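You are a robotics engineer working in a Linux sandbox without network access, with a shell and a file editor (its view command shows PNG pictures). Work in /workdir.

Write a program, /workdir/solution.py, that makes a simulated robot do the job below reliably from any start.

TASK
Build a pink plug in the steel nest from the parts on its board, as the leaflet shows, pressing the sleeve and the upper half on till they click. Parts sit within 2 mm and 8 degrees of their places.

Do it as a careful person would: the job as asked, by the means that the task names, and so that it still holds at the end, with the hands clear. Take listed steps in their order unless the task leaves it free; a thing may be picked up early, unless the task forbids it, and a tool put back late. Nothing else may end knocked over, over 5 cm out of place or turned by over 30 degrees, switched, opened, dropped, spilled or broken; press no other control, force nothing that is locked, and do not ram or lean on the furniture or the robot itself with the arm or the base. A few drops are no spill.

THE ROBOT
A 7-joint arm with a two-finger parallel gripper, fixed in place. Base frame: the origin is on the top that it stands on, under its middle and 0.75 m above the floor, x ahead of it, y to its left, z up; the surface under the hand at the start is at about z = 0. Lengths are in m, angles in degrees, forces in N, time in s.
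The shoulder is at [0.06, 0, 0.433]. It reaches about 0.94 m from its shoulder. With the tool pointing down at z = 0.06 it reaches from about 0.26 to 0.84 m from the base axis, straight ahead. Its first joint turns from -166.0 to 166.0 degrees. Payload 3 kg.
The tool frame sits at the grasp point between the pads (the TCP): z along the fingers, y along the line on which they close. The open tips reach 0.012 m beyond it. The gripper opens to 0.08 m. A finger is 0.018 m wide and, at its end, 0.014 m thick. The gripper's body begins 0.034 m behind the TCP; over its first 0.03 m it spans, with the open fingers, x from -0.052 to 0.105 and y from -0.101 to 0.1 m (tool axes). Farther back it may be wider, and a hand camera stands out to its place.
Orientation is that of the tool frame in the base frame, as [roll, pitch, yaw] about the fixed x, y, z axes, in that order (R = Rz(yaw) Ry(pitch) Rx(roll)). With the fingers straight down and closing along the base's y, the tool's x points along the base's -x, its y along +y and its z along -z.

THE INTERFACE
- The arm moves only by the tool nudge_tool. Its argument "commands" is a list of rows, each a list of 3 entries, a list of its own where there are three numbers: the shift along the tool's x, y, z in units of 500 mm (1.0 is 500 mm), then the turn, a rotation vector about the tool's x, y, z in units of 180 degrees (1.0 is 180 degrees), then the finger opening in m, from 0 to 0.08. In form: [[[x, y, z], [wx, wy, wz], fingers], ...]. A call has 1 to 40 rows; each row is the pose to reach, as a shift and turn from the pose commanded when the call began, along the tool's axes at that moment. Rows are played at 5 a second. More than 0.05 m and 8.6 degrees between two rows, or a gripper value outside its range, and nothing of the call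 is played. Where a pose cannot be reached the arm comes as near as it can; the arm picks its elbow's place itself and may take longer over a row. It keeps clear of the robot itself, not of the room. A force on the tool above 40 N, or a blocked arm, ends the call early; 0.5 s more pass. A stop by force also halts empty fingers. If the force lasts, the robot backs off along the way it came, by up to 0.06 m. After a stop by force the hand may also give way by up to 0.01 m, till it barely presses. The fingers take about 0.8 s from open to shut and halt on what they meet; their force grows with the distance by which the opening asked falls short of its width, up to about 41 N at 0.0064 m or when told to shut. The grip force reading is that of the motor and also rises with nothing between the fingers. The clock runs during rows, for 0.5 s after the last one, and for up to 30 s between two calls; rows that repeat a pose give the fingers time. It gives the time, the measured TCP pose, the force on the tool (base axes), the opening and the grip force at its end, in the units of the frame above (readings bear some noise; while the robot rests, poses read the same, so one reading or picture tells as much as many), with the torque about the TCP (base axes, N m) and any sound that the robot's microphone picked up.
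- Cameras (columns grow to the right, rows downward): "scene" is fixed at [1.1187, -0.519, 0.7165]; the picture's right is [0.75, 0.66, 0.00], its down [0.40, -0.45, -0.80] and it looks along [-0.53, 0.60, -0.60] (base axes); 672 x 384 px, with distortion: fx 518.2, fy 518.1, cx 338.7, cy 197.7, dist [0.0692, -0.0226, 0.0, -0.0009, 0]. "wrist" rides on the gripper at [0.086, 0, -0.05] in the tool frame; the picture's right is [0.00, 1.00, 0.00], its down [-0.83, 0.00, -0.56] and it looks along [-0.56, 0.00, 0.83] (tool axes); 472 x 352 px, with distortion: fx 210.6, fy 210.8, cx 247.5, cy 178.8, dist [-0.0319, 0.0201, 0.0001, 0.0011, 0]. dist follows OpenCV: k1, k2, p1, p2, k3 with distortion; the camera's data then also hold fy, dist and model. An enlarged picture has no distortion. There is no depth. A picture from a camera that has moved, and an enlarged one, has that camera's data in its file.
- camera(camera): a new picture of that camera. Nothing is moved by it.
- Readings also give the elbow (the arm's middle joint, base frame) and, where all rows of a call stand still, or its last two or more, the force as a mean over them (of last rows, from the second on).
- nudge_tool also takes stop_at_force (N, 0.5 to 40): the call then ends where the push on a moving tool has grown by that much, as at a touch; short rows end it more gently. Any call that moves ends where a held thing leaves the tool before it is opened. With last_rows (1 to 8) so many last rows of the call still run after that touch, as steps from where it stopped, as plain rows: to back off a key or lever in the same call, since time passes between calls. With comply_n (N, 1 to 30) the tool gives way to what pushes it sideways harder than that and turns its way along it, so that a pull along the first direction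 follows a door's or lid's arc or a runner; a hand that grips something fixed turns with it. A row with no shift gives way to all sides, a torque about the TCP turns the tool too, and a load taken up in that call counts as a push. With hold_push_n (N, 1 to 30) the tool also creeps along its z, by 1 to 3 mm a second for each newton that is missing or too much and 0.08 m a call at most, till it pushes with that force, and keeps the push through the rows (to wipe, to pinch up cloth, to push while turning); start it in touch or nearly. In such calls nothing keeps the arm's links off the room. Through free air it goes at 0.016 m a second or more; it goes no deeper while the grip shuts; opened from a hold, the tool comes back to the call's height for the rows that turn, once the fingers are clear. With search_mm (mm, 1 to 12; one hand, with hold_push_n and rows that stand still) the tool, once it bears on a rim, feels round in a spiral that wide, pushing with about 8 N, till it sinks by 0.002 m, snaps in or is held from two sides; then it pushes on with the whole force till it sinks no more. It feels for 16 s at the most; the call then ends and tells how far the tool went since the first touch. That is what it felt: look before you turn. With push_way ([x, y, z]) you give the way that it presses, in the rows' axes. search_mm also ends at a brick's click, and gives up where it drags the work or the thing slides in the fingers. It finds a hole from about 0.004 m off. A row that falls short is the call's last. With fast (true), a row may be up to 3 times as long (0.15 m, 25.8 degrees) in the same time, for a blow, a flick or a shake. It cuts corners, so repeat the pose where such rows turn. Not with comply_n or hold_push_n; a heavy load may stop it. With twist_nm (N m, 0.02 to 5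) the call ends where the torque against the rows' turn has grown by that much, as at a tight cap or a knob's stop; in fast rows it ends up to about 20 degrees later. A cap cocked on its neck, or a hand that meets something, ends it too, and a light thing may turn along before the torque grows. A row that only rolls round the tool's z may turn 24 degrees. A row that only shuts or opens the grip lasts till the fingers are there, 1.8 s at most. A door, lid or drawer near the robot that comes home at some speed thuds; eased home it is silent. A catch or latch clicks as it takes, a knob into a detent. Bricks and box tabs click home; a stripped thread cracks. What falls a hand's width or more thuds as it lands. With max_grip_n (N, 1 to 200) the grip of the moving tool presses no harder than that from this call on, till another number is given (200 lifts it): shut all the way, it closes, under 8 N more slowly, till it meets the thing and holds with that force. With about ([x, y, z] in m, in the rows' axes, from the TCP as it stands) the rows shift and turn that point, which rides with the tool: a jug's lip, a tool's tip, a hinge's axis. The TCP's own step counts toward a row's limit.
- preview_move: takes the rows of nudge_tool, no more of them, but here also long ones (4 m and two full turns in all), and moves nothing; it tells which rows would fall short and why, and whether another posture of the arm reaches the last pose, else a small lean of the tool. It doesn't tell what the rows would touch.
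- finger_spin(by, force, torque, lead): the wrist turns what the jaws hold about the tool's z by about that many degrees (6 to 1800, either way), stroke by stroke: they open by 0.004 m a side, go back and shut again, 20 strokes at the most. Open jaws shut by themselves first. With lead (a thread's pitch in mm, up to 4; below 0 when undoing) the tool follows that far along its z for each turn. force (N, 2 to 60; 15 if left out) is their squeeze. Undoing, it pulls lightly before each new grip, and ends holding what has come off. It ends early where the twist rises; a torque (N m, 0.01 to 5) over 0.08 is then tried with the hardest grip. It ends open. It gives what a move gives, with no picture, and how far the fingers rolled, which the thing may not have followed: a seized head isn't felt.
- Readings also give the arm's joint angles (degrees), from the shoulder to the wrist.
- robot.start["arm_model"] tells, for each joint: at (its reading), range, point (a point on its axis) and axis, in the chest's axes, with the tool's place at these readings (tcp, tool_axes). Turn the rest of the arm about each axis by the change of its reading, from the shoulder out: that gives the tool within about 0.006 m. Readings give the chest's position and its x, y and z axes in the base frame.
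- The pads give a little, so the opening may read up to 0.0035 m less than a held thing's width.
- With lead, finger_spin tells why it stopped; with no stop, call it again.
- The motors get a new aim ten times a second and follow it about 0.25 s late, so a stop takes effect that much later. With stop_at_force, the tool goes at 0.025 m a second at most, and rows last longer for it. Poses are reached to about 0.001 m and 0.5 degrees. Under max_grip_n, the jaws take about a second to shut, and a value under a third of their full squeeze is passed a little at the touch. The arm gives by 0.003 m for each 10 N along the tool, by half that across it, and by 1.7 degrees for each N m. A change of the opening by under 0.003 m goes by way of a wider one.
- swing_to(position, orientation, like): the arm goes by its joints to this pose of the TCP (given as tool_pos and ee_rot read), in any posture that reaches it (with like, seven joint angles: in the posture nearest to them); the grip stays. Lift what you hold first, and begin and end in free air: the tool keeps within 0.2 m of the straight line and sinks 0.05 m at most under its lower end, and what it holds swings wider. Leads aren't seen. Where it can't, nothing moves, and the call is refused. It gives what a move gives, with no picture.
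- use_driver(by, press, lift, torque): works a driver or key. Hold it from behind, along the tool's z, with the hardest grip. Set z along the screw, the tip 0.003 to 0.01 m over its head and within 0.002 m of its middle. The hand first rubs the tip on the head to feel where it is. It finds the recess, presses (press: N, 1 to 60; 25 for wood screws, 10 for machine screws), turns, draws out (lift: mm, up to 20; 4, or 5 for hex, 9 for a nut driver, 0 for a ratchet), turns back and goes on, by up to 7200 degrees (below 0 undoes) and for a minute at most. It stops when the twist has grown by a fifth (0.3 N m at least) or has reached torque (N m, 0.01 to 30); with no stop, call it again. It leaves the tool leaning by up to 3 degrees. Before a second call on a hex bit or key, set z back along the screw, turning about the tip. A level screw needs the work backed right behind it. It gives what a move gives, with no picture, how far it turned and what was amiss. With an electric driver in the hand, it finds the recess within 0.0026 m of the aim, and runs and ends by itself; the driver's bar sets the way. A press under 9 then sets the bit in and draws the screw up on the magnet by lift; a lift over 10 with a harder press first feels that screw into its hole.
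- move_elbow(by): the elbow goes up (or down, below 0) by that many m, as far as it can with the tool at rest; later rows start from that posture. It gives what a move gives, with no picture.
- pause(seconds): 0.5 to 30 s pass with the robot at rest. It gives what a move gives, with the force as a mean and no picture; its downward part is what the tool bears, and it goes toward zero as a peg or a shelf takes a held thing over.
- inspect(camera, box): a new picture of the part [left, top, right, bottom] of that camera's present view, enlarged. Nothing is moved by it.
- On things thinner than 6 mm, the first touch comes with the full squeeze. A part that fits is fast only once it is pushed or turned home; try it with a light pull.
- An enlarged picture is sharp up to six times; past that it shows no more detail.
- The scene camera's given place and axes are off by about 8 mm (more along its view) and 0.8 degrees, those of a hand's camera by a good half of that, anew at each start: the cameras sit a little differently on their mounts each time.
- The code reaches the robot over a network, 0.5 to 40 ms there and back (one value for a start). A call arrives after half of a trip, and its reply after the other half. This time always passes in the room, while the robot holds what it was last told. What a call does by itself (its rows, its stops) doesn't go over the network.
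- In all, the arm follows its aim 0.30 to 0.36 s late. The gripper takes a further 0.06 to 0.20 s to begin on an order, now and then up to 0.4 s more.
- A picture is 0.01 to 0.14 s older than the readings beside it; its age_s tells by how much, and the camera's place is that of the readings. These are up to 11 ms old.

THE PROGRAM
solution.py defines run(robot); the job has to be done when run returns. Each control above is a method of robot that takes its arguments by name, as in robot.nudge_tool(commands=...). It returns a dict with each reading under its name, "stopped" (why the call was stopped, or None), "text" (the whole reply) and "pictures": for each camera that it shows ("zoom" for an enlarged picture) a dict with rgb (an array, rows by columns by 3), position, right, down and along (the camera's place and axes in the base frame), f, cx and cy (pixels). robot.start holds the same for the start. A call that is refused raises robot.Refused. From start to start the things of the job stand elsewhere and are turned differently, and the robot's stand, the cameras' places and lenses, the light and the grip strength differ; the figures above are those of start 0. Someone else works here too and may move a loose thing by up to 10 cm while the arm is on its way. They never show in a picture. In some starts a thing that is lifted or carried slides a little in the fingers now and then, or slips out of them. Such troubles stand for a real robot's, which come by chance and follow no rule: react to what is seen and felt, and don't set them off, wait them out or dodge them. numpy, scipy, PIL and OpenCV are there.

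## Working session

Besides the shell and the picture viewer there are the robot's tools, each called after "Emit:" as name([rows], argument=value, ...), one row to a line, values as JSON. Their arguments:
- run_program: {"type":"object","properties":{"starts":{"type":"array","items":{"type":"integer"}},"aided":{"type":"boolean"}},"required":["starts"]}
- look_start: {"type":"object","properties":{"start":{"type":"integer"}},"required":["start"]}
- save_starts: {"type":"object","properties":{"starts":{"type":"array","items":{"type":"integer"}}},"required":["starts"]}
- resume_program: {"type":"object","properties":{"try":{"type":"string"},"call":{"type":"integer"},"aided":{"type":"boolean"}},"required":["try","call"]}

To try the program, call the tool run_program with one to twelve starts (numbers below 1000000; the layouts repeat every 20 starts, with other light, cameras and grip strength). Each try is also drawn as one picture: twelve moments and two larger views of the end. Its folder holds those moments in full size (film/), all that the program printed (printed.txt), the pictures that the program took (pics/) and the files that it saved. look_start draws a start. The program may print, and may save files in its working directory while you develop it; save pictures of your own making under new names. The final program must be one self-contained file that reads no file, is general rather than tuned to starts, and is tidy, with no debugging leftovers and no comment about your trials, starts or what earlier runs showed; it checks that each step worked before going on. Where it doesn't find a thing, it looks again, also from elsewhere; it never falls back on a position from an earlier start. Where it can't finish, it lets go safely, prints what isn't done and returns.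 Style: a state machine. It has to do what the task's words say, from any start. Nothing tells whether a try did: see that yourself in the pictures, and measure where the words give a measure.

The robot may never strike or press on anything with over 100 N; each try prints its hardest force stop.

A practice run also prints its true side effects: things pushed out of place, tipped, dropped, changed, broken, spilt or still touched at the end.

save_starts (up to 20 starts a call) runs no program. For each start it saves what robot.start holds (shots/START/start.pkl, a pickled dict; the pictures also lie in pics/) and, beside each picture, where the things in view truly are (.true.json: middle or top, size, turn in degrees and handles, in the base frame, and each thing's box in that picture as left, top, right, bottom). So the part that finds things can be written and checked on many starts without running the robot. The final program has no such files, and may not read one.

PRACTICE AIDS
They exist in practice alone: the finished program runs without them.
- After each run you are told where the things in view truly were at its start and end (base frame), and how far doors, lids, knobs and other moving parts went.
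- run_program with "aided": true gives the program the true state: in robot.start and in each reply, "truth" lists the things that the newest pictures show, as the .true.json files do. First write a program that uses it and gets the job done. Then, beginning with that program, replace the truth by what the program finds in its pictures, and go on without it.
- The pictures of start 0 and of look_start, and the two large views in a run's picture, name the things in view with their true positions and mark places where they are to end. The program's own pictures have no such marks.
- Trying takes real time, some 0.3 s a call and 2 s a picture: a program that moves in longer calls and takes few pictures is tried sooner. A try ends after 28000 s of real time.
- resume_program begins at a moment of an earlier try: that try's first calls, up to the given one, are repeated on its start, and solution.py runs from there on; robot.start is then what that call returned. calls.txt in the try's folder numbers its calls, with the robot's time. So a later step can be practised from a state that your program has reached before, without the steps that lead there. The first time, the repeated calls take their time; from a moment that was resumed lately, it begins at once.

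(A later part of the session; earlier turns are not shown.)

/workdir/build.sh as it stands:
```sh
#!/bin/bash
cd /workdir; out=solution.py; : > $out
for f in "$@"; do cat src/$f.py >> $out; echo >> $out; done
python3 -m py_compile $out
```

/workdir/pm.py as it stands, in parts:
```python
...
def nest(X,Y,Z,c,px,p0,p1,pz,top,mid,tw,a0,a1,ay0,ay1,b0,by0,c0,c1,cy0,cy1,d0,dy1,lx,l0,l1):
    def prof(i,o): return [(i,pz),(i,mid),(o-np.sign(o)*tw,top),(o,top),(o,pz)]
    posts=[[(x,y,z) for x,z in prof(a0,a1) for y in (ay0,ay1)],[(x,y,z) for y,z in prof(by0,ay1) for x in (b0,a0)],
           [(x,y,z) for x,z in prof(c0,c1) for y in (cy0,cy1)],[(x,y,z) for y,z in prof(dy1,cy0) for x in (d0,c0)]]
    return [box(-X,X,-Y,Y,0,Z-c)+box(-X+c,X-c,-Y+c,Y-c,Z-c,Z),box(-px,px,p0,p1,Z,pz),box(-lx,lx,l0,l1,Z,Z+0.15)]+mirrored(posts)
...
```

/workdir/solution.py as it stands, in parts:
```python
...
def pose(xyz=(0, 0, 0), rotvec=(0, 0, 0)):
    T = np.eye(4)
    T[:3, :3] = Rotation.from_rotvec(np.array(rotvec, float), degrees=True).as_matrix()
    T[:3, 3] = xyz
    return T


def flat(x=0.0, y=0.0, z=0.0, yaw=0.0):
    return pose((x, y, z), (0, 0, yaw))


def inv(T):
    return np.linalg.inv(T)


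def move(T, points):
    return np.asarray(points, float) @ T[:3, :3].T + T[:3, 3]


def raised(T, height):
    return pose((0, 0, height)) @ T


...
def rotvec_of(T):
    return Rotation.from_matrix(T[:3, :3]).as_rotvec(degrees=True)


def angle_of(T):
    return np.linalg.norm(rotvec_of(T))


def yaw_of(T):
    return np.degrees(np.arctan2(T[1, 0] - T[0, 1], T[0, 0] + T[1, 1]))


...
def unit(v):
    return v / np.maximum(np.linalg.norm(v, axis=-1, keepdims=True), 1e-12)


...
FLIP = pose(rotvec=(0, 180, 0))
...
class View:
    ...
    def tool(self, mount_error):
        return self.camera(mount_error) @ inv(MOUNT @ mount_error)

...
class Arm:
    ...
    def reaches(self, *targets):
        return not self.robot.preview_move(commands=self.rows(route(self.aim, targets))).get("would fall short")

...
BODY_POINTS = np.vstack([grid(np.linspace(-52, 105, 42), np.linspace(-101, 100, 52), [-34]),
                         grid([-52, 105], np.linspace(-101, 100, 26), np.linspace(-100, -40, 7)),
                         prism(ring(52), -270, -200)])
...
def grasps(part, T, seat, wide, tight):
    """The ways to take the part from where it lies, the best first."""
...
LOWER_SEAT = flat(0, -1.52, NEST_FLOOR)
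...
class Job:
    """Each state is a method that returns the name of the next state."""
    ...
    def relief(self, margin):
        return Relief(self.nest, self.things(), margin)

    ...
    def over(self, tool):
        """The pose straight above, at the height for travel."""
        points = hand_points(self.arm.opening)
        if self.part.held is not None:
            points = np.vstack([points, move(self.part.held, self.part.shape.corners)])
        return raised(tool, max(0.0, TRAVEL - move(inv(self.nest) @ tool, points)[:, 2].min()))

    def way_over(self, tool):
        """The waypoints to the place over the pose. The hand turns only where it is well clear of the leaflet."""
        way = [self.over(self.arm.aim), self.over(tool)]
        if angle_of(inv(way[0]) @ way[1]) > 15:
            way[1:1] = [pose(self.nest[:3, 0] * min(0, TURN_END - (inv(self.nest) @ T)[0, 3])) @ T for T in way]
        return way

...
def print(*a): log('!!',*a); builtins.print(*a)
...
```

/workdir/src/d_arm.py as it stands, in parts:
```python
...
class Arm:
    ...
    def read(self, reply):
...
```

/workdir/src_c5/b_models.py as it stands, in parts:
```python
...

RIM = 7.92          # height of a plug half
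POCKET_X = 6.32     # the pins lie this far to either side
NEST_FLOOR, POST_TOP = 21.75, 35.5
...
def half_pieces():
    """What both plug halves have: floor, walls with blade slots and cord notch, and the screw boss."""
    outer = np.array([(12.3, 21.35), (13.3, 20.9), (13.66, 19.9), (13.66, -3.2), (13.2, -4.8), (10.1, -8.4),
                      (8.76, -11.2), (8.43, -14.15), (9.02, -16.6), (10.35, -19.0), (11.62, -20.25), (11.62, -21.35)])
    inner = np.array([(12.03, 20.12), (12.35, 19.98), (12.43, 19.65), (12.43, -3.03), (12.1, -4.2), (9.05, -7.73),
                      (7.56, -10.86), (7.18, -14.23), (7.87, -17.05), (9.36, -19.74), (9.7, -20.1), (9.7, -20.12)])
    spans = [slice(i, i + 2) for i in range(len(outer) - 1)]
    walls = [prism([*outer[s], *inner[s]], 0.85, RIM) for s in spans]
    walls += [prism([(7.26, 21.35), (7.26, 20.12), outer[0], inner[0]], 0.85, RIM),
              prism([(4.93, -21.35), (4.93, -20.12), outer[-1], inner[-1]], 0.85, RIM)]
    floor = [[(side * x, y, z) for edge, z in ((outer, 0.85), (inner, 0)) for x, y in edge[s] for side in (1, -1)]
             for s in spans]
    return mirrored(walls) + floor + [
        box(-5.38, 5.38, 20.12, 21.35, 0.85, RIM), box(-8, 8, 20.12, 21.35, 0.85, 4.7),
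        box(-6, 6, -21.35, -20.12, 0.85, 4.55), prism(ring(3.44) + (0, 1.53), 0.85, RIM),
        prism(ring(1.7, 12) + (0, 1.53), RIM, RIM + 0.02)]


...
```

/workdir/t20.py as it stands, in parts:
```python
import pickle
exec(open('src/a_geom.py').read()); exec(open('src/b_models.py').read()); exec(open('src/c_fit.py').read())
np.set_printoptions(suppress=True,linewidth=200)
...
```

View /workdir/v.png

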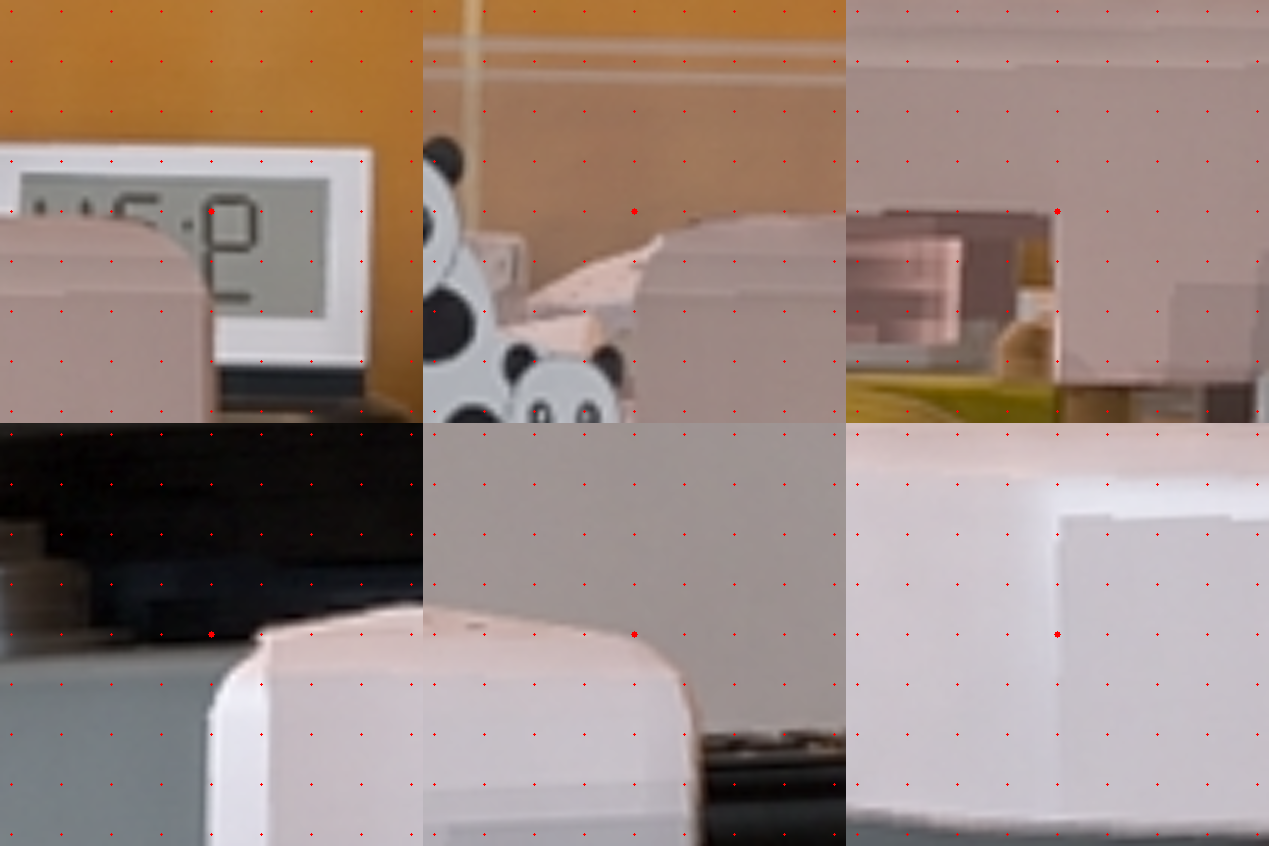

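```bash
cd /workdir && python3 - <<'E'
p='src/b_models.py'; s=open(p).read()
s=s.replace('0.85, RIM','FLOOR, RIM').replace('(outer, 0.85)','(outer, FLOOR)').replace(', 0.85, ',', FLOOR, ').replace(', 0.85)',', FLOOR)').replace('(9.7, -20.1), (9.7','(9.55, -19.95), (9.7')
s=s.replace("RIM = 7.92          # height of a plug half\n","RIM, FLOOR = 7.92, 1.0     # height of a plug half, and of its floor\n")
open(p,'w').write(s)
E
grep -n "0\.85" src/b_models.py; awk '/^review \[upper/{n++} n>=3' runs/033_start68/log.txt | grep -vE "SHORT|preview|wiggle|settle" | cut -c1-175 | head -40; echo; tail -n +1 runs/033_start51/log.txt | awk '/^check \[sleeve/{f=1} f' | cut -c1-260 | head -50
```

```text
review [upper half] call 786 t 1827.5 cpu 1112
    see 126 nest [ 1.2   0.03 -0.2   0.09 -0.02  0.24] 0.86
    see 127 low [ 1.29 -1.38 21.6  -0.03 -0.07 -0.89] 0.71
    see 128 low [ 0.75 -1.23 21.77 -0.19 -0.09 -1.02] 0.68
    see 129 pin [ 6.61 20.9  23.78 -0.22 -0.07  0.36] 0.71
    see 130 low [ 0.91 -1.25 21.82 -0.21 -0.05 -1.1 ] 0.64
    see 131 pin [-6.66 21.37 23.87 -0.23 -0.03 -0.44] 0.6
    see 132 low [ 0.8  -1.03 21.87 -0.13 -0.04 -0.91] 0.74
    see 133 pin [-6.98 21.51 23.92 -0.15 -0.04 -0.01] 0.63
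    see 134 low [ 0.6  -1.21 21.81 -0.13 -0.06 -0.9 ] 0.75
    see 135 pin [-7.05 21.59 23.9  -0.15 -0.04 -0.5 ] 0.69
!! second pin, review: it is no longer in its place
recover [second pin] call 801 t 1867.3 cpu 1113
approach [second pin] call 803 t 1870.3 cpu 1113
search [second pin] call 803 t 1870.3 cpu 1113
    see 136 nest [ 0.69  0.34 -0.49  0.04  0.17  0.36] 0.8
    examine [  9. -32.   6.] -> [  -3.94  -28.46   38.92 -146.69    4.07  -78.01] tilt 122 114 0.49
    examine [16. 10.  6.] -> [  7.96  16.46  30.08  -1.47 -32.66  -2.46] tilt 33 166 0.55
    examine [ 1. 10.  6.] -> [  -7.66    6.25   38.72 -140.45  -31.63   90.4 ] tilt 115 193 0.59
    examine [-102.   69.    6.] -> [-80.65  74.19  -1.31  -4.81  -3.01  90.17] tilt 5 104 0.46
    examine [-120.   70.    6.] -> [-126.81   52.19    8.61  169.01   -8.43    0.08] tilt 169 44 0.41
    examine [-113.   61.    6.] -> [-131.62   44.99   18.23   -3.11  156.85  -19.11] tilt 154 40 0.42
grasp [second pin] call 905 t 1994.8 cpu 1165
    grasp 24.4 axis [0. 0. 1.] 9.6 direct False open 19.6 [-17.9   15.45  50.24 -20.42 -19.21  91.37]
    see 137 pin [  -6.77    9.11   38.7  -142.34  -36.63   90.98] 0.43
!! second pin, grasp: the fingers do not hold it
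recover [second pin] call 912 t 2009.4 cpu 1165
approach [second pin] call 914 t 2012.2 cpu 1165
search [second pin] call 914 t 2012.2 cpu 1165
    see 138 nest [ 1.5   0.33 -0.11  0.02 -0.01 -0.07] 0.77
    examine [  9. -31.   6.] -> [  -4.1   -28.87   39.16 -160.78    7.78  -79.7 ] tilt 127 84 0.45
    examine [ 1. 11.  6.] -> [ -3.27   4.83  31.29 122.42 -42.79 109.01] tilt 99 121 0.48
    examine [15. 10.  6.] -> [  7.92  16.17  30.18  -2.84 -32.59  -3.06] tilt 33 182 0.55
    examine [-102.   68.    6.] -> [ -70.32   75.14    4.3  -130.58  118.28   26.15] tilt 163 90 0.46
    examine [-120.   70.    6.] -> [-126.04   74.38    5.6  -124.37 -123.7    -1.78] tilt 175 101 0.49
grasp [second pin] call 1007 t 2123.3 cpu 1209
    grasp 21.9 axis [0. 1. 0.] 29.0 direct False open 39.0 [  1.83  17.19  45.44  -2.46 -19.95  -3.33]
    see 139 pin [  8.92  15.86  29.6   -3.57 -32.83   1.15] 0.27
!! second pin, grasp: the fingers do not hold it
recover [second pin] call 1015 t 2144.2 cpu 1209

check [sleeve] call 320 t 231.8 cpu 30
    see 48 low [ 0.53 -1.13 21.76 -0.07 -0.05 -0.19] 0.74
    see 49 slv [  0.47 -30.24  29.83  -0.04  -0.04  -0.57] 0.93
    see 50 nest [-0.28 -0.01  0.24 -0.08  0.08  0.02] 0.88
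    see 51 low [ 0.2  -1.1  21.99 -0.08  0.08  0.  ] 0.78
    follow [ 0.45 -1.12 21.75 -0.   -0.   -0.02]
approach [upper half] call 322 t 231.8 cpu 30
      preview row 3, 4, 5, 6 (row 3: joint 4, 6 at its end (1 is at the shoulder); short by 0.01 m and 5.0 degrees; another 
      preview row 3, 4, 5, 6, 7 (row 3: the arm would meet the robot's body; short by 0.045 m and 29.0 degrees; another post
      preview row 3, 4, 5, 6 (row 3: the arm would meet the robot's body; short by 0.016 m and 11.0 degrees; another posture
      preview row 5 (row 5: the arm would meet the robot's body; short by 0.034 m and 0.0 degrees; another posture of the ar
      preview row 3, 4, 5, 6, 7 (row 3: the arm would meet the robot's body; short by 0.042 m and 28.0 degrees; another post
      preview row 3, 4, 5, 6, 7 (row 3: the arm would meet the robot's body; short by 0.047 m and 31.0 degrees; another post
      preview row 2, 3, 4 (row 2: joint 4, 6 at its end (1 is at the shoulder); short by 0.011 m and 0.0 degrees; another po
    grasp 4.1 axis [1. 0. 0.] 27.3 direct True open 37.3 [-115.     45.78   23.16  -15.81   15.81   88.99]
      SHORT call 331 row 14 (row 14: joint 4 at its end (1 is at the shoulder); short by 0.009 m and 6.0 degrees) [0.2217, -0.1348, 0.0638] [10.5, 37.2, -26.4, 173.8, -0.5, -16.8, -51.3]
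      call 332 238.1 F [-1.2, 0.1, -0.5] z 0.065 gap 0.0372 None stopped in row 2: the force on the tool passed its limit at 
!! upper half, approach: stopped in row 2: the force on the tool passed its limit at 40 N (the readings are from after the stop); the commanded pose is now the measured one
recover [upper half] call 332 t 238.1 cpu 30
      call 333 239.0 F [-0.6, 0.5, -0.6] z 0.066 gap 0.0372 None stopped in row 2: the arm was blocked (arm near the robot's 
!! upper half, recover: stopped in row 2: the arm was blocked (arm near the robot's body); the commanded pose is now the measured one
recover [upper half] call 333 t 239.0 cpu 30
      call 334 240.0 F [-1.3, 0.3, -0.5] z 0.0682 gap 0.0372 None stopped in row 2: the arm was blocked (arm near the robot's 
!! upper half, recover: stopped in row 2: the arm was blocked (arm near the robot's body); the commanded pose is now the measured one
recover [upper half] call 334 t 240.0 cpu 30
      call 335 241.0 F [0.7, -0.3, -1.7] z 0.0697 gap 0.0372 None stopped in row 2: the arm was blocked (arm near the robot's 
!! upper half, recover: stopped in row 2: the arm was blocked (arm near the robot's body); the commanded pose is now the measured one
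recover [upper half] call 335 t 241.0 cpu 30
      call 336 242.2 F [-0.3, 0.2, 0.6] z 0.0722 gap 0.0372 None stopped in row 2: the arm was blocked (arm near the robot's 
!! upper half, recover: stopped in row 2: the arm was blocked (arm near the robot's body); the commanded pose is now the measured one
recover [upper half] call 336 t 242.2 cpu 30
      call 337 243.2 F [-0.7, -0.1, -0.4] z 0.0735 gap 0.0372 None stopped in row 2: the arm was blocked (arm near the robot's 
!! upper half, recover: stopped in row 2: the arm was blocked (arm near the robot's body); the commanded pose is now the measured one
recover [upper half] call 337 t 243.2 cpu 30
      call 338 244.2 F [0.4, 0.1, -0.4] z 0.0755 gap 0.0372 None stopped in row 2: the arm was blocked (arm near the robot's 
!! upper half, recover: stopped in row 2: the arm was blocked (arm near the robot's body); the commanded pose is now the measured one
recover [upper half] call 338 t 244.2 cpu 30
      call 339 245.2 F [0.5, -0.4, 1.2] z 0.077 gap 0.0372 None stopped in row 2: the arm was blocked (arm near the robot's 
!! upper half, recover: stopped in row 2: the arm was blocked (arm near the robot's body); the commanded pose is now the measured one
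recover [upper half] call 339 t 245.2 cpu 30
      call 340 245.8 F [-0.7, 0.6, -0.3] z 0.077 gap 0.0372 None stopped in row 1: the arm was blocked (arm near the robot's 
!! upper half, recover: stopped in row 1: the arm was blocked (arm near the robot's body); the commanded pose is now the measured one
recover [upper half] call 340 t 245.8 cpu 30
      call 341 246.4 F [0.2, 0.0, 0.8] z 0.0769 gap 0.0372 None stopped in row 1: the arm was blocked (arm near the robot's 
!! upper half, recover: stopped in row 1: the arm was blocked (arm near the robot's body); the commanded pose is now the measured one
recover [upper half] call 341 t 246.4 cpu 30
      call 342 247.1 F [-0.2, -0.7, 0.6] z 0.0769 gap 0.0372 None stopped in row 1: the arm was blocked (arm near the robot's 
!! upper half, recover: stopped in row 1: the arm was blocked (arm near the robot's body); the commanded pose is now the measured one
recover [upper half] call 342 t 247.1 cpu 30
give_up [upper half] call 342 t 247.1 cpu 30
```

```bash
cd /workdir && for d in runs/023_start11 runs/024_start31 runs/026_start51 runs/033_start51; do echo $d; grep -E "^approach|grasp [0-9]|SHORT" $d/log.txt | cut -c1-230 | uniq | head -24; done; tail -c 1500 runs/033_start51/calls.txt | head -5; ls runs/033_start51/film
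```

```text
runs/023_start11
runs/024_start31
approach [lower half] call 15 t 17.0 cpu 2
    grasp 6.4 axis 1 direct True open 52.7 [-112.7   -26.4    27.01  -15.69   -0.   -179.32]
    grasp 6.4 axis 1 direct True open 52.7 [-112.92  -26.74   27.22  -15.69   -0.15 -179.3 ]
      SHORT call 67 row 27 (row 27: joint 6, 7 at its end (1 is at the shoulder); short by 0.019 m and 0.0 degrees) [0.2968, -0.2693, 0.1581] [-7.5, 35.8, -52.8, 136.7, -121.9, -33.9, 117.6]
      SHORT call 68 row 1 (row 1: joint 6, 7 at its end (1 is at the shoulder); short by 0.004 m and 0.0 degrees) [0.2979, -0.2701, 0.1572] [-7.8, 36.1, -52.5, 136.4, -121.8, -33.9, 117.5]
      SHORT call 69 row 1 (row 1: joint 6, 7 at its end (1 is at the shoulder); short by 0.004 m and 0.0 degrees) [0.2978, -0.2713, 0.157] [-8.1, 36.1, -52.3, 136.2, -122.0, -33.9, 117.6]
      SHORT call 70 row 1 (row 1: joint 6, 7 at its end (1 is at the shoulder); short by 0.006 m and 0.0 degrees) [0.2979, -0.2713, 0.1572] [-9.4, 35.2, -50.8, 135.9, -123.7, -33.0, 119.1]
      SHORT call 71 row 2 (row 2: joint 6, 7 at its end (1 is at the shoulder); short by 0.008 m and 1.0 degrees) [0.3008, -0.2743, 0.1558] [-10.0, 35.1, -50.3, 135.7, -122.9, -32.4, 118.4]
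      SHORT call 72 row 2 (row 2: joint 6, 7 at its end (1 is at the shoulder); short by 0.006 m and 1.0 degrees) [0.3027, -0.2753, 0.156] [-9.9, 35.4, -50.2, 135.3, -123.0, -32.7, 118.3]
    grasp 23.8 axis 1 direct False open 52.7 [-89.84 -21.55  14.03   0.12  20.    -0.01]
    grasp 4.9 axis 1 direct True open 47.7 [88.31 20.03 17.13  0.13 -0.27  0.48]
approach [first pin] call 308 t 187.7 cpu 37
    grasp 0.2 axis 1 direct True open 39.0 [ 96.   -34.7   26.77   0.    -0.     0.  ]
    grasp 0.2 axis 1 direct True open 39.0 [ 95.79 -40.07  26.69   0.    -0.     0.58]
approach [second pin] call 359 t 255.1 cpu 39
    grasp 1.8 axis 1 direct True open 39.0 [138.   -34.7   26.77   0.    -0.     0.  ]
      SHORT call 361 row 2 (row 2: the arm can't take that pose from this posture; short by 0.026 m and 0.0 degrees) [0.2891, -0.2318, 0.0627] [-41.2, 34.6, -17.6, 146.8, -91.6, -9.7, 81.6]
    grasp 1.9 axis 1 direct True open 39.0 [138.01 -34.62  26.78   0.     0.     0.31]
runs/026_start51
approach [lower half] call 15 t 16.6 cpu 2
approach [lower half] call 30 t 19.8 cpu 2
approach [lower half] call 45 t 22.7 cpu 2
approach [lower half] call 60 t 25.6 cpu 2
approach [lower half] call 75 t 28.6 cpu 2
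approach [lower half] call 90 t 31.6 cpu 3
approach [lower half] call 105 t 34.5 cpu 3
approach [lower half] call 120 t 37.4 cpu 3
approach [lower half] call 135 t 40.4 cpu 3
approach [lower half] call 150 t 43.3 cpu 3
approach [lower half] call 165 t 46.2 cpu 3
runs/033_start51
approach [lower half] call 18 t 18.5 cpu 2
    grasp 6.4 axis [0. 1. 0.] 42.7 direct True open 52.7 [-112.7   -26.4    27.01  -15.67   -0.   -179.32]
    grasp 6.4 axis [0. 1. 0.] 42.7 direct True open 52.7 [-112.6   -26.57   27.18  -15.66   -0.17 -179.23]
    grasp 3.3 axis [0. 1. 0.] 42.7 direct True open 52.7 [80.01 16.42 17.14  0.12 -0.32 -0.49]
approach [first pin] call 231 t 123.0 cpu 25
    grasp 0.2 axis [0. 1. 0.] 29.0 direct True open 39.0 [ 96.   -34.7   26.77  -0.    -0.    -0.  ]
    grasp 0.2 axis [0. 1. 0.] 29.0 direct True open 39.0 [ 95.75 -34.61  26.73   0.     0.01   0.27]
approach [second pin] call 257 t 156.3 cpu 27
    grasp 1.8 axis [0. 1. 0.] 29.0 direct True open 39.0 [138.   -34.7   26.77  -0.    -0.    -0.  ]
    grasp 1.9 axis [0. 1. 0.] 29.0 direct True open 39.0 [137.81 -34.66  26.69   0.     0.     0.48]
approach [sleeve] call 293 t 198.5 cpu 29
    grasp 0.3 axis [0. 1. 0.] 23.0 direct True open 33.0 [115.   34.2  28.8  -0.   -0.   -0. ]
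    grasp 0.3 axis [0. 1. 0.] 23.0 direct True open 33.0 [114.78  34.53  28.75   0.01   0.    -0.01]
approach [upper half] call 322 t 231.8 cpu 30
    grasp 4.1 axis [1. 0. 0.] 27.3 direct True open 37.3 [-115.     45.78   23.16  -15.81   15.81   88.99]
      SHORT call 331 row 14 (row 14: joint 4 at its end (1 is at the shoulder); short by 0.009 m and 6.0 degrees) [0.2217, -0.1348, 0.0638] [10.5, 37.2, -26.4, 173.8, -0.5, -16.8, -51.3]
180.3 s nudge_tool
279 181.8 s nudge_tool
280 183.3 s nudge_tool
281 184.8 s nudge_tool
282 186.3 s nudge_tool
00_0s.png
01_18s.png
02_31s.png
03_50s.png
04_68s.png
05_97s.png
06_114s.png
07_138s.png
08_164s.png
09_194s.png
10_218s.png
11_251s.pnggrep: runs/023_start11/log.txt: No such file or directory
```

View /workdir/runs/033_start51/film.png

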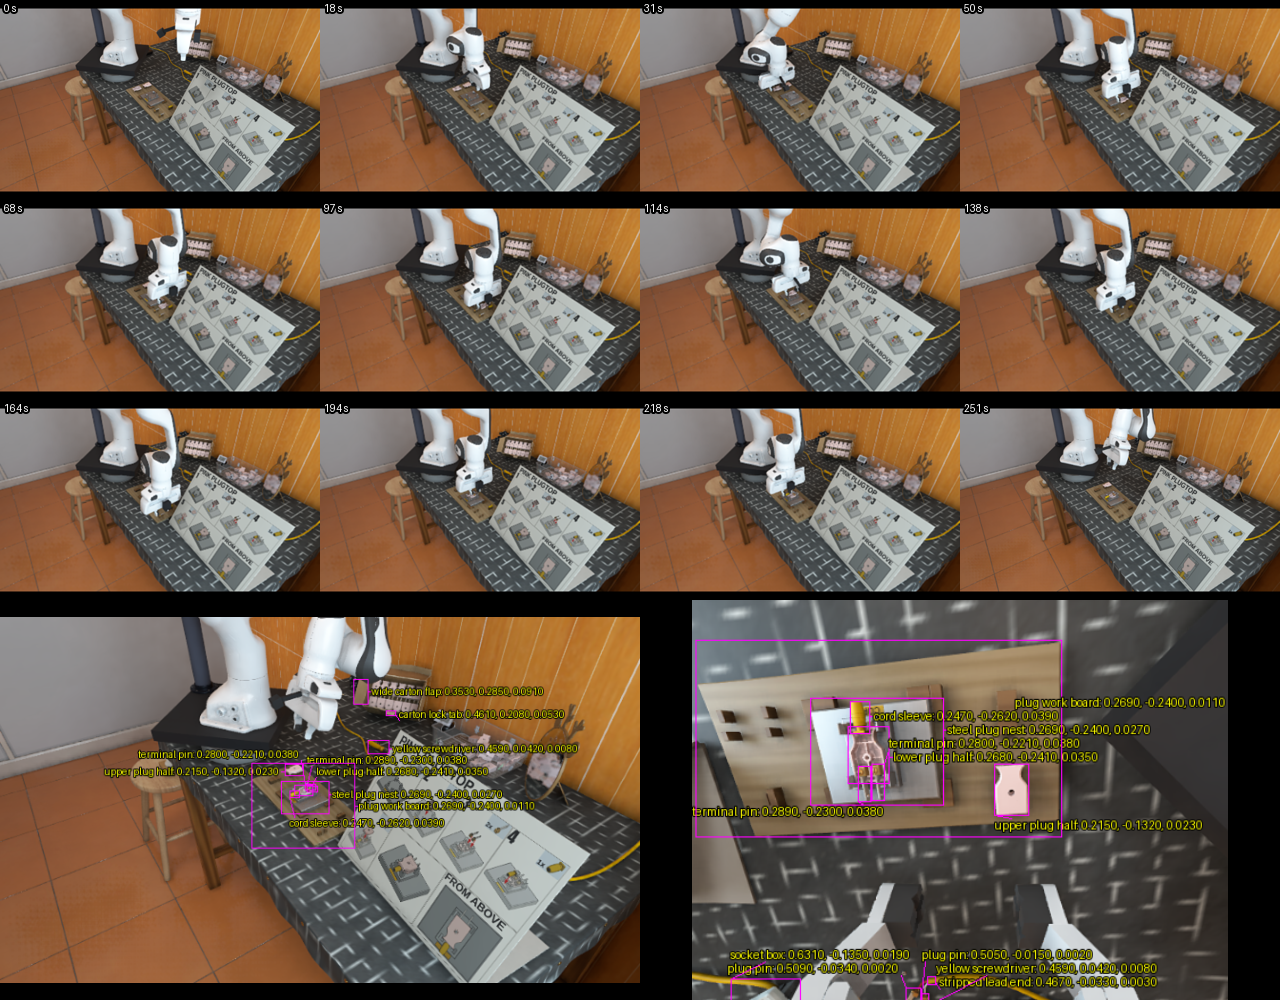

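```bash
cd /workdir && cat > src/x_reach.py <<'E'
def approach(j):
    a=j.arm
    for part in (j.parts[0],j.parts[4]):
        j.part=part; seat=(j.nest@LOWER_SEAT)@part.seat
        if part is not j.lower: j.lower.T=j.nest@LOWER_SEAT
        seen=[]
        for g in grasps(part,part.T,seat,j.relief(1.0),j.relief(0.5)):
            if any(angle_of(inv(o)@g.tool)<6 for o in seen) or g.cost>24 or len(seen)>17: continue
            seen.append(g.tool); ok=[]
            for m in (0,8,16,28):
                inw=pose(-m*unit(g.tool[:3,3]*(1,1,0)))
                if not a.reaches(*j.way_over(g.tool),inw@j.over(g.tool),inw@raised(g.tool,-3)): break
                ok.append(m)
            L=inv(j.nest)@g.tool@FLIP; y=yaw_of(L)
            if ok: print(part.name[:3],round(g.cost,1),g.hold.width,g.direct,'yaw',round(y),'lean',rotvec_of(flat(yaw=-y)@L).round()[1],ok[-1],'r',np.linalg.norm(move(g.tool,BODY_POINTS)[:,:2],axis=1).min().round())
    return None
Job.approach=approach
E
./build.sh a_geom b_models c_fit d_arm e_plan f_job z_debug x_reach; sed -i 's/^def print(\*a): log(.!!.,\*a); builtins.print(\*a)/def print(*a): log("!!",*a)/' solution.py
```

```text
(no output)
```

Emit:
run_program(starts=[51,2,3])

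```text
start 51: the program ran to its end; ended at 19 s after 69 calls; force stops 0; side effects: none; picture: runs/038_start51/film.png
truly, at the start (base frame, m): lower plug half middle [0.169, -0.178, 0.023], turned -45.0 degrees; terminal pin middle [0.312, -0.333, 0.024], turned -45.0 degrees; terminal pin middle [0.342, -0.362, 0.024], turned -45.0 degrees; cord sleeve middle [0.375, -0.297, 0.024], turned -45.0 degrees; upper plug half middle [0.215, -0.132, 0.023], turned -45.0 degrees; plug leaflet middle [0.592, -0.486, 0.133], turned -49.0 degrees; steel plug nest middle [0.269, -0.24, 0.027], turned -45.0 degrees; plug work board middle [0.269, -0.24, 0.011], turned -45.0 degrees; socket box middle [0.631, -0.135, 0.019], turned -16.0 degrees
truly, at the end (base frame, m): lower plug half middle [0.169, -0.178, 0.023], turned -45.0 degrees; terminal pin middle [0.312, -0.333, 0.024], turned -45.0 degrees; terminal pin middle [0.342, -0.362, 0.024], turned -45.0 degrees; cord sleeve middle [0.375, -0.297, 0.024], turned -45.0 degrees; upper plug half middle [0.215, -0.132, 0.023], turned -45.0 degrees; steel plug nest middle [0.269, -0.24, 0.027], turned -45.0 degrees; plug work board middle [0.269, -0.24, 0.011], turned -45.0 degrees; stripped lead end middle [0.467, -0.033, 0.003], turned -30.0 degrees; plug pin middle [0.509, -0.034, 0.002], turned -167.0 degrees; plug pin middle [0.505, -0.015, 0.002], turned 36.0 degrees; yellow screwdriver middle [0.459, 0.042, 0.008], turned -41.0 degrees; socket box middle [0.631, -0.135, 0.019], turned -16.0 degrees; plug cover middle [0.596, -0.031, 0.004], turned 105.0 degrees; pink plug body middle [0.597, 0.0, 0.004], turned -67.0 degrees; plug leaflet middle [0.592, -0.486, 0.133], turned -49.0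 degrees

start 2: the program ran to its end; ended at 17 s after 139 calls; force stops 0; side effects: none; picture: runs/038_start2/film.png
truly, at the start (base frame, m): lower plug half middle [0.295, -0.006, 0.023], turned 0.0 degrees; terminal pin middle [0.506, -0.014, 0.024], turned 0.0 degrees; terminal pin middle [0.548, -0.014, 0.024], turned 0.0 degrees; cord sleeve middle [0.525, 0.055, 0.024], turned 0.0 degrees; upper plug half middle [0.295, 0.059, 0.023], turned 0.0 degrees; steel plug nest middle [0.41, 0.02, 0.027], turned 0.0 degrees; plug work board middle [0.41, 0.02, 0.011], turned 0.0 degrees; plug leaflet middle [0.804, 0.021, 0.133], turned 1.0 degrees
truly, at the end (base frame, m): lower plug half middle [0.295, -0.006, 0.023], turned 0.0 degrees; terminal pin middle [0.506, -0.014, 0.024], turned 0.0 degrees; terminal pin middle [0.548, -0.014, 0.024], turned 0.0 degrees; cord sleeve middle [0.525, 0.055, 0.024], turned 0.0 degrees; upper plug half middle [0.295, 0.059, 0.023], turned 0.0 degrees; steel plug nest middle [0.41, 0.02, 0.027], turned 0.0 degrees; plug work board middle [0.41, 0.02, 0.011], turned 0.0 degrees; yellow screwdriver middle [0.345, 0.354, 0.008], turned 4.0 degrees; plug leaflet middle [0.804, 0.021, 0.133], turned 1.0 degrees; socket box middle [0.592, 0.35, 0.019], turned 28.0 degrees; plug cover middle [0.494, 0.399, 0.004], turned 150.0 degrees; pink plug body middle [0.472, 0.422, 0.004], turned -22.0 degrees

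start 3: the program ran to its end; ended at 19 s after 143 calls; force stops 0; side effects: none; picture: runs/038_start3/film.png
truly, at the start (base frame, m): lower plug half middle [0.239, -0.178, 0.023], turned -45.0 degrees; terminal pin middle [0.383, -0.333, 0.024], turned -45.0 degrees; terminal pin middle [0.413, -0.362, 0.024], turned -45.0 degrees; cord sleeve middle [0.445, -0.297, 0.024], turned -45.0 degrees; upper plug half middle [0.285, -0.132, 0.023], turned -45.0 degrees; steel plug nest middle [0.34, -0.24, 0.027], turned -45.0 degrees; plug work board middle [0.34, -0.24, 0.011], turned -45.0 degrees; plug leaflet middle [0.662, -0.471, 0.133], turned -42.0 degrees; plug pin middle [0.58, -0.034, 0.002], turned -167.0 degrees; plug pin middle [0.575, -0.015, 0.002], turned 36.0 degrees; socket box middle [0.702, -0.135, 0.019], turned -16.0 degrees; yellow screwdriver middle [0.53, 0.042, 0.008], turned -41.0 degrees; plug cover middle [0.667, -0.031, 0.004], turned 105.0 degrees; pink plug body middle [0.668, 0.0, 0.004], turned -67.0 degrees
truly, at the end (base frame, m): lower plug half middle [0.239, -0.178, 0.023], turned -45.0 degrees; terminal pin middle [0.383, -0.333, 0.024], turned -45.0 degrees; terminal pin middle [0.413, -0.362, 0.024], turned -45.0 degrees; cord sleeve middle [0.445, -0.297, 0.024], turned -45.0 degrees; upper plug half middle [0.285, -0.132, 0.023], turned -45.0 degrees; steel plug nest middle [0.34, -0.24, 0.027], turned -45.0 degrees; plug work board middle [0.34, -0.24, 0.011], turned -45.0 degrees; stripped lead end middle [0.538, -0.033, 0.003], turned -30.0 degrees; plug pin middle [0.58, -0.034, 0.002], turned -167.0 degrees; plug pin middle [0.575, -0.015, 0.002], turned 36.0 degrees; yellow screwdriver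 middle [0.53, 0.042, 0.008], turned -41.0 degrees; socket box middle [0.702, -0.135, 0.019], turned -16.0 degrees; plug cover middle [0.667, -0.031, 0.004], turned 105.0 degrees; plug leaflet middle [0.662, -0.471, 0.133], turned -42.0 degrees; pink plug body middle [0.668, 0.0, 0.004], turned -67.0 degrees
```

```bash
cd /workdir && for s in 51 2 3; do echo == $s; grep '!!' runs/038_start$s/log.txt | cut -c4- ; done; grep preview runs/038_start51/log.txt | head -30 | cut -c14-120; grep -o '"would fall short.*' -m1 runs/038_start51/log.txt
```

```text
== 51
low 6.4 42.7 True yaw -180 lean -10.0 8 r 202.0
upp 4.1 27.3 True yaw 90 lean 20.0 0 r 145.0
upp 4.5 42.7 True yaw -180 lean -0.0 16 r 193.0
upp 4.8 27.3 True yaw -90 lean -20.0 0 r 147.0
upp 6.2 42.7 True yaw -180 lean 10.0 8 r 153.0
upp 6.2 42.7 True yaw -180 lean -10.0 28 r 202.0
upp 6.8 42.7 True yaw 0 lean 20.0 28 r 163.0
== 2
low 0.7 27.3 True yaw 90 lean -0.0 28 r 196.0
low 1.1 27.3 True yaw -90 lean -0.0 28 r 195.0
low 2.4 27.3 True yaw 90 lean -10.0 28 r 196.0
low 2.8 27.3 True yaw -90 lean 10.0 28 r 195.0
low 2.9 27.3 True yaw -90 lean -10.0 28 r 195.0
low 3.2 42.7 True yaw 0 lean -0.0 28 r 191.0
low 4.6 27.3 True yaw -90 lean 20.0 28 r 195.0
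low 4.6 42.7 True yaw -180 lean -0.0 28 r 244.0
low 4.9 42.7 True yaw 0 lean 10.0 28 r 200.0
low 4.9 42.7 True yaw 0 lean -10.0 16 r 173.0
low 6.4 42.7 True yaw -180 lean -10.0 28 r 253.0
low 6.4 42.7 True yaw -180 lean 10.0 28 r 195.0
low 21.6 27.3 False yaw -90 lean -20.0 28 r 195.0
low 23.3 27.3 False yaw -90 lean 30.0 28 r 195.0
upp 1.2 27.3 True yaw -90 lean -0.0 28 r 195.0
upp 2.3 27.3 True yaw 90 lean -10.0 28 r 196.0
upp 3.0 27.3 True yaw -90 lean 10.0 28 r 195.0
upp 3.0 27.3 True yaw -90 lean -10.0 28 r 196.0
upp 3.3 42.7 True yaw 0 lean -0.0 28 r 191.0
upp 4.5 42.7 True yaw -180 lean -0.0 28 r 244.0
upp 4.7 27.3 True yaw -90 lean 20.0 28 r 195.0
upp 4.7 27.3 True yaw -90 lean -20.0 28 r 197.0
upp 5.1 42.7 True yaw 0 lean 10.0 28 r 200.0
upp 5.1 42.7 True yaw 0 lean -10.0 16 r 173.0
upp 6.2 42.7 True yaw -180 lean -10.0 28 r 253.0
upp 6.2 42.7 True yaw -180 lean 10.0 28 r 202.0
upp 6.8 42.7 True yaw 0 lean 20.0 28 r 213.0
upp 6.8 42.7 True yaw 0 lean -20.0 16 r 158.0
upp 8.0 42.7 True yaw -180 lean 20.0 16 r 158.0
== 3
low 0.6 27.3 True yaw 90 lean -0.0 8 r 196.0
low 1.2 27.3 True yaw -90 lean -0.0 8 r 194.0
low 2.4 27.3 True yaw 90 lean -10.0 0 r 196.0
low 2.4 27.3 True yaw 90 lean 10.0 16 r 196.0
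low 2.9 27.3 True yaw -90 lean 10.0 0 r 195.0
low 2.9 27.3 True yaw -90 lean -10.0 16 r 195.0
low 3.3 42.7 True yaw 0 lean -0.0 8 r 190.0
low 4.5 42.7 True yaw 180 lean -0.0 28 r 243.0
low 5.0 42.7 True yaw 0 lean 10.0 28 r 200.0
low 6.3 42.7 True yaw 180 lean 10.0 28 r 199.0
low 6.3 42.7 True yaw 180 lean -10.0 28 r 253.0
low 21.1 27.3 False yaw 90 lean 20.0 28 r 196.0
low 21.7 27.3 False yaw -90 lean -20.0 28 r 195.0
low 22.9 27.3 False yaw 90 lean 30.0 28 r 195.0
upp 0.5 27.3 True yaw 90 lean -0.0 28 r 196.0
upp 1.3 27.3 True yaw -90 lean -0.0 28 r 204.0
upp 2.2 27.3 True yaw 90 lean -10.0 28 r 196.0
upp 2.2 27.3 True yaw 90 lean 10.0 28 r 196.0
upp 3.1 27.3 True yaw -90 lean 10.0 28 r 199.0
upp 3.1 27.3 True yaw -90 lean -10.0 28 r 207.0
upp 3.4 42.7 True yaw 0 lean -0.0 28 r 191.0
upp 4.0 27.3 True yaw 90 lean 20.0 28 r 198.0
upp 4.4 42.7 True yaw 180 lean -0.0 28 r 244.0
upp 4.8 27.3 True yaw -90 lean 20.0 28 r 196.0
upp 4.8 27.3 True yaw -90 lean -20.0 28 r 210.0
upp 5.1 42.7 True yaw 0 lean -10.0 28 r 173.0
upp 5.2 42.7 True yaw 0 lean 10.0 28 r 201.0
upp 6.1 42.7 True yaw 180 lean 10.0 28 r 219.0
upp 6.2 42.7 True yaw 180 lean -10.0 28 r 253.0
upp 6.9 42.7 True yaw 0 lean -20.0 28 r 158.0
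upp 6.9 42.7 True yaw 0 lean 20.0 28 r 213.0
upp 7.9 42.7 True yaw 180 lean 20.0 28 r 177.0
 row 2, 3, 4 (row 2: the arm would meet the robot's body; short by 0.034 m and 0.0 degrees; no clear postur
 row 4, 5, 6, 7 (row 4: the arm would meet the robot's body; short by 0.014 m and 21.0 degrees; no clear po
 row 2, 3, 4 (row 2: the arm would meet the robot's body; short by 0.033 m and 3.0 degrees; no clear postur
 row 2, 3, 4 (row 2: the arm would meet the robot's body; short by 0.035 m and 3.0 degrees; no clear postur
 row 4, 5, 6, 7 (row 4: the arm would meet the robot's body; short by 0.011 m and 18.0 degrees; no clear po
 row 4, 5, 6, 7 (row 4: joint 4, 6 at its end (1 is at the shoulder); short by 0.021 m and 29.0 degrees; no
 row 6 (row 6: the arm would meet the robot's body; short by 0.02 m and 0.0 degrees; no clear posture reach
 row 3, 4, 5, 6 (row 3: the arm would meet the robot's body; short by 0.033 m and 5.0 degrees; no clear pos
 row 4, 5, 6, 7 (row 4: the arm would meet the robot's body; short by 0.01 m and 14.0 degrees; no clear pos
 row 6 (row 6: the arm would meet the robot's body; short by 0.023 m and 0.0 degrees; no clear posture reac
 row 6 (row 6: the arm would meet the robot's body; short by 0.005 m and 0.0 degrees; no clear posture reac
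 row 3, 4, 5, 6 (row 3: the arm would meet the robot's body; short by 0.025 m and 18.0 degrees; no clear po
 row 3, 4, 5, 6 (row 3: the arm would meet the robot's body; short by 0.011 m and 8.0 degrees; no clear pos
 row 6 (row 6: the arm would meet the robot's body; short by 0.017 m and 0.0 degrees; no clear posture reac
 row 3, 4, 5, 6 (row 3: the arm would meet the robot's body; short by 0.037 m and 6.0 degrees; no clear pos
 row 4, 5, 6, 7 (row 4: the arm would meet the robot's body; short by 0.028 m and 44.0 degrees; no clear po
 row 3, 4, 5, 6 (row 3: the arm would meet the robot's body; short by 0.036 m and 8.0 degrees; no clear pos
 row 4, 5, 6, 7 (row 4: the arm would meet the robot's body; short by 0.007 m and 11.0 degrees; no clear po
 row 2, 3, 4 (row 2: the arm would meet the robot's body; short by 0.021 m and 0.0 degrees; no clear postur
 row 4, 5, 6, 7 (row 4: the arm would meet the robot's body; short by 0.023 m and 34.0 degrees; no clear po
 row 2, 3, 4 (row 2: the arm would meet the robot's body; short by 0.024 m and 2.0 degrees; no clear postur
 row 2, 3, 4 (row 2: the arm would meet the robot's body; short by 0.021 m and 2.0 degrees; no clear postur
 row 4, 5, 6, 7 (row 4: the arm would meet the robot's body; short by 0.026 m and 38.0 degrees; no clear po
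 row 4, 5, 6, 7 (row 4: the arm would meet the robot's body; short by 0.011 m and 16.0 degrees; no clear po
 row 6 (row 6: the arm would meet the robot's body; short by 0.02 m and 0.0 degrees; no clear posture reach
 row 6 (row 6: the arm would meet the robot's body; short by 0.034 m and 0.0 degrees; no clear posture reac
 row 6 (row 6: the arm would meet the robot's body; short by 0.024 m and 0.0 degrees; no clear posture reac
 row 4, 5, 6, 7 (row 4: the arm would meet the robot's body; short by 0.025 m and 37.0 degrees; no clear po
 row 7 (row 7: the arm would meet the robot's body; short by 0.035 m and 0.0 degrees; no clear posture reac
 row 6 (row 6: the arm would meet the robot's body; short by 0.004 m and 0.0 degrees; no clear posture reac
```

```bash
cd /workdir && awk '/^approach \[first/{exit} 1' runs/033_start51/log.txt | grep -v "^      preview" | cut -c1-220 | head -60;  awk '/^approach \[first/{exit} 1' runs/033_start51/log.txt | awk '/^carry/{f=1} f' | grep  "^      preview" | cut -c1-120 | head -8
```

```text
survey [lower half] call 0 t 0 cpu 1
    nest? [ 270. -240.    9.    0.    0.  -45.] [ 268.75 -239.75    7.26    0.04   -0.07  -45.01] 0.82
    nest? [ 268.75 -239.75    7.26    0.04   -0.07  -45.01] [ 268.5  -240.12    8.03    0.09   -0.16  -44.96] 0.86
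calibrate [lower half] call 9 t 6.1 cpu 1
    mount [ 2.54 -0.65  3.48 -0.09 -0.38 -0.09] nest [ 268.75 -241.03    8.95    0.15   -0.05  -44.99]
approach [lower half] call 18 t 18.5 cpu 2
    grasp 6.4 axis [0. 1. 0.] 42.7 direct True open 52.7 [-112.7   -26.4    27.01  -15.67   -0.   -179.32]
    see 1 low [-114.89  -26.61   10.17   -0.1    -0.14    0.1 ] 0.84
grasp [lower half] call 33 t 23.2 cpu 2
    grasp 6.4 axis [0. 1. 0.] 42.7 direct True open 52.7 [-112.6   -26.57   27.18  -15.66   -0.17 -179.23]
    see 2 low [-115.19  -26.6     9.96   -0.19   -0.23    0.22] 0.84
    settle 1 [-0.47  0.44 -0.12]
carry [lower half] call 56 t 37.1 cpu 3
    held 3 [ 0.47 -0.07  0.1  -0.24  0.04  0.28] 0.85 bite -0.89 gap 42.7 vs seat 
set_down [lower half] call 57 t 37.1 cpu 3
    let go at [ 79.92  16.22   2.3   -0.21   0.27 179.95] vs seat None [-0.1  -0.01 -0.27] False
search [lower half] call 189 t 60.0 cpu 9
    see 4 nest [-0.52 -0.04  0.15 -0.    0.08  0.09] 0.85
    examine [79. 16.  6.] -> [ 80.11  16.46  -0.07  -0.51  -0.18 179.5 ] tilt 0 1925 0.88
review [lower half] call 204 t 72.4 cpu 23
grasp [lower half] call 204 t 72.4 cpu 23
    grasp 3.3 axis [0. 1. 0.] 42.7 direct True open 52.7 [80.01 16.42 17.14  0.12 -0.32 -0.49]
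    see 5 low [ 79.89  16.27  -0.04   0.49  -0.09 179.56] 0.87
    settle 1 [-0.02  0.24 -0.  ]
carry [lower half] call 214 t 100.3 cpu 23
    held 6 [-0.03 -0.13  0.13 -0.23  0.09  0.14] 0.86 bite -0.82 gap 42.4 vs seat 
    see 7 nest [ 0.12  0.07 -0.16 -0.02  0.03 -0.  ] 0.89
align [lower half] call 218 t 107.4 cpu 24
    held 8 [ 0.17  0.03  0.09 -0.13 -0.12  0.17] 0.83 bite -0.77 gap 42.4 vs seat [ 0.7   0.42 16.96 -0.22 -0.09  0.19]
    see 9 nest [ 0.1   0.06 -0.17 -0.02  0.03  0.02] 0.87
    settle 3 [-0.22  0.04 -0.37]
    held 10 [ 0.04 -0.01  0.03 -0.03 -0.03  0.03] 0.84 bite -0.75 gap 42.4 vs seat [ 0.11  0.22 17.05  0.15 -0.36  0.22]
    see 11 nest [ 0.26  0.01 -0.28 -0.02  0.03  0.04] 0.85
insert [lower half] call 224 t 113.6 cpu 25
      call 225 117.4 F [-0.7, -0.5, 0.0] z 0.057 gap 0.0424 None stopped in row 15: the force on the tool changed by as much 
      call 226 118.7 F [-0.1, 0.28, 3.12] z 0.057 gap 0.0424 None 
    let go at [-0.13 -0.92 31.3  -0.04 -0.31  0.21] vs seat [-0.4   0.57  9.83 -0.02 -0.34  0.17] [-0.1   0.28  3.12] False
      call 227 120.2 F [-0.2, 0.09, 3.3] z 0.0569 gap 0.0485 None 
check [lower half] call 229 t 123.0 cpu 25
    see 12 nest [-0.21 -0.08 -0.05 -0.07 -0.08  0.  ] 0.88
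    see 13 low [-0.5  -1.55 21.72 -0.1  -0.17  0.58] 0.83
    see 14 nest [ 0.1  -0.09 -0.11  0.01  0.17 -0.02] 0.87
    see 15 low [-0.66 -1.56 21.63  0.01  0.17  0.45] 0.83
    follow [-0.82 -1.47 21.75  0.    0.    0.47]
      preview row 5 (row 5: the arm would meet the robot's body; short by 0.039 m and 1.0 degrees; no clear posture reac
      preview row 5 (row 5: the arm would meet the robot's body; short by 0.039 m and 1.0 degrees; no clear posture reac
      preview row 3, 6 (row 3: the arm would meet the robot's body; short by 0.003 m and 11.0 degrees; no clear posture 
      preview row 3, 6 (row 3: the arm would meet the robot's body; short by 0.003 m and 11.0 degrees; no clear posture 
      preview row 3, 6 (row 3: the arm would meet the robot's body; short by 0.002 m and 11.0 degrees; no clear posture 
      preview row 3, 6 (row 3: the arm would meet the robot's body; short by 0.002 m and 11.0 degrees; no clear posture 
      preview row 3, 4, 6 (row 3: the arm would meet the robot's body; short by 0.003 m and 12.0 degrees; no clear postu
      preview row 3, 4, 6 (row 3: the arm would meet the robot's body; short by 0.003 m and 12.0 degrees; no clear postu
```

```bash
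cd /workdir && awk '/^carry \[lower/{f=1} f' runs/033_start112/log.txt | grep -v "preview\|SHORT" | cut -c1-200 | head -36; d=runs/033_start112; ls $d/o* | head -12
```

```text
carry [lower half] call 47 t 38.9 cpu 3
    held 3 [ 0.15 -0.09  0.03 -0.04 -0.11  0.19] 0.82 bite -1.13 gap 42.6 vs seat 
      call 50 41.4 F [1.53, 2.8, -1.04] z 0.0671 gap 0.0239 None stopped in row 7: the held thing left the tool; the commande
!! lower half, carry: stopped in row 7: the held thing left the tool; the commanded pose is now the measured one
recover [lower half] call 50 t 41.4 cpu 4
approach [lower half] call 52 t 44.1 cpu 4
search [lower half] call 52 t 44.1 cpu 4
    see 4 nest [-0.44  0.25 -0.21 -0.01  0.16  0.06] 0.78
    examine [-29.  30.   6.] -> [-42.62  22.8   25.67  -6.87 151.64 -23.85] tilt 148 -93 0.3
    examine [-31.  -8.   6.] -> [-28.99  -8.04  18.41   0.06 -20.    -1.07] tilt 20 1809 0.83
grasp [lower half] call 82 t 105.8 cpu 66
    grasp 4.3 axis [0. 1. 0.] 42.7 direct True open 52.7 [-34.88  -8.    34.59   0.06 -20.    -1.07]
    see 5 low [-29.25  -8.    18.63  -0.03 -19.46  -1.29] 0.72
!! lower half, grasp: a finger met something
recover [lower half] call 98 t 137.4 cpu 66
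approach [lower half] call 100 t 140.1 cpu 66
search [lower half] call 100 t 140.1 cpu 66
    see 6 nest [-0.21  0.06 -0.15  0.    0.14  0.03] 0.77
    examine [-31.  30.   6.] -> [ -35.28   29.07   28.1     5.13 -157.51   73.49] tilt 130 -66 0.32
    examine [-27.  -7.   6.] -> [-29.06  -7.9   18.27   0.02 -20.11  -1.08] tilt 20 1788 0.82
grasp [lower half] call 124 t 190.6 cpu 125
    grasp 4.3 axis [0. 1. 0.] 42.7 direct True open 52.7 [-34.96  -7.85  34.44   0.02 -20.05  -1.08]
    see 7 low [-29.25  -8.26  18.4   -0.06 -19.49  -1.35] 0.73
!! lower half, grasp: a finger met something
recover [lower half] call 144 t 224.1 cpu 125
approach [lower half] call 146 t 226.8 cpu 125
search [lower half] call 146 t 226.8 cpu 125
    see 8 nest [-0.3   0.4  -0.15  0.    0.12  0.01] 0.79
    examine [-31.  30.   6.] -> [ -35.42   27.8    18.05 -111.87  124.95  -28.14] tilt 159 -87 0.3
    examine [-27.  -7.   6.] -> [-29.    -7.93  18.48   0.05 -20.21  -1.1 ] tilt 20 1849 0.84
grasp [lower half] call 170 t 276.8 cpu 174
    grasp 4.3 axis [0. 1. 0.] 42.7 direct True open 52.7 [-34.91  -7.89  34.64   0.05 -20.05  -1.1 ]
    see 9 low [-29.28  -8.01  18.33  -0.05 -19.44  -1.31] 0.71
!! lower half, grasp: a finger met something
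recover [lower half] call 190 t 308.6 cpu 174
approach [lower half] call 192 t 311.3 cpu 174
runs/033_start112/o001_low.jpg
runs/033_start112/o002_low.jpg
runs/033_start112/o003_held.jpg
runs/033_start112/o004_nest.jpg
runs/033_start112/o005_low.jpg
runs/033_start112/o006_nest.jpg
runs/033_start112/o007_low.jpg
runs/033_start112/o008_nest.jpg
runs/033_start112/o009_low.jpg
runs/033_start112/o010_nest.jpg
runs/033_start112/o011_low.jpg
runs/033_start112/o012_nest.jpg
```

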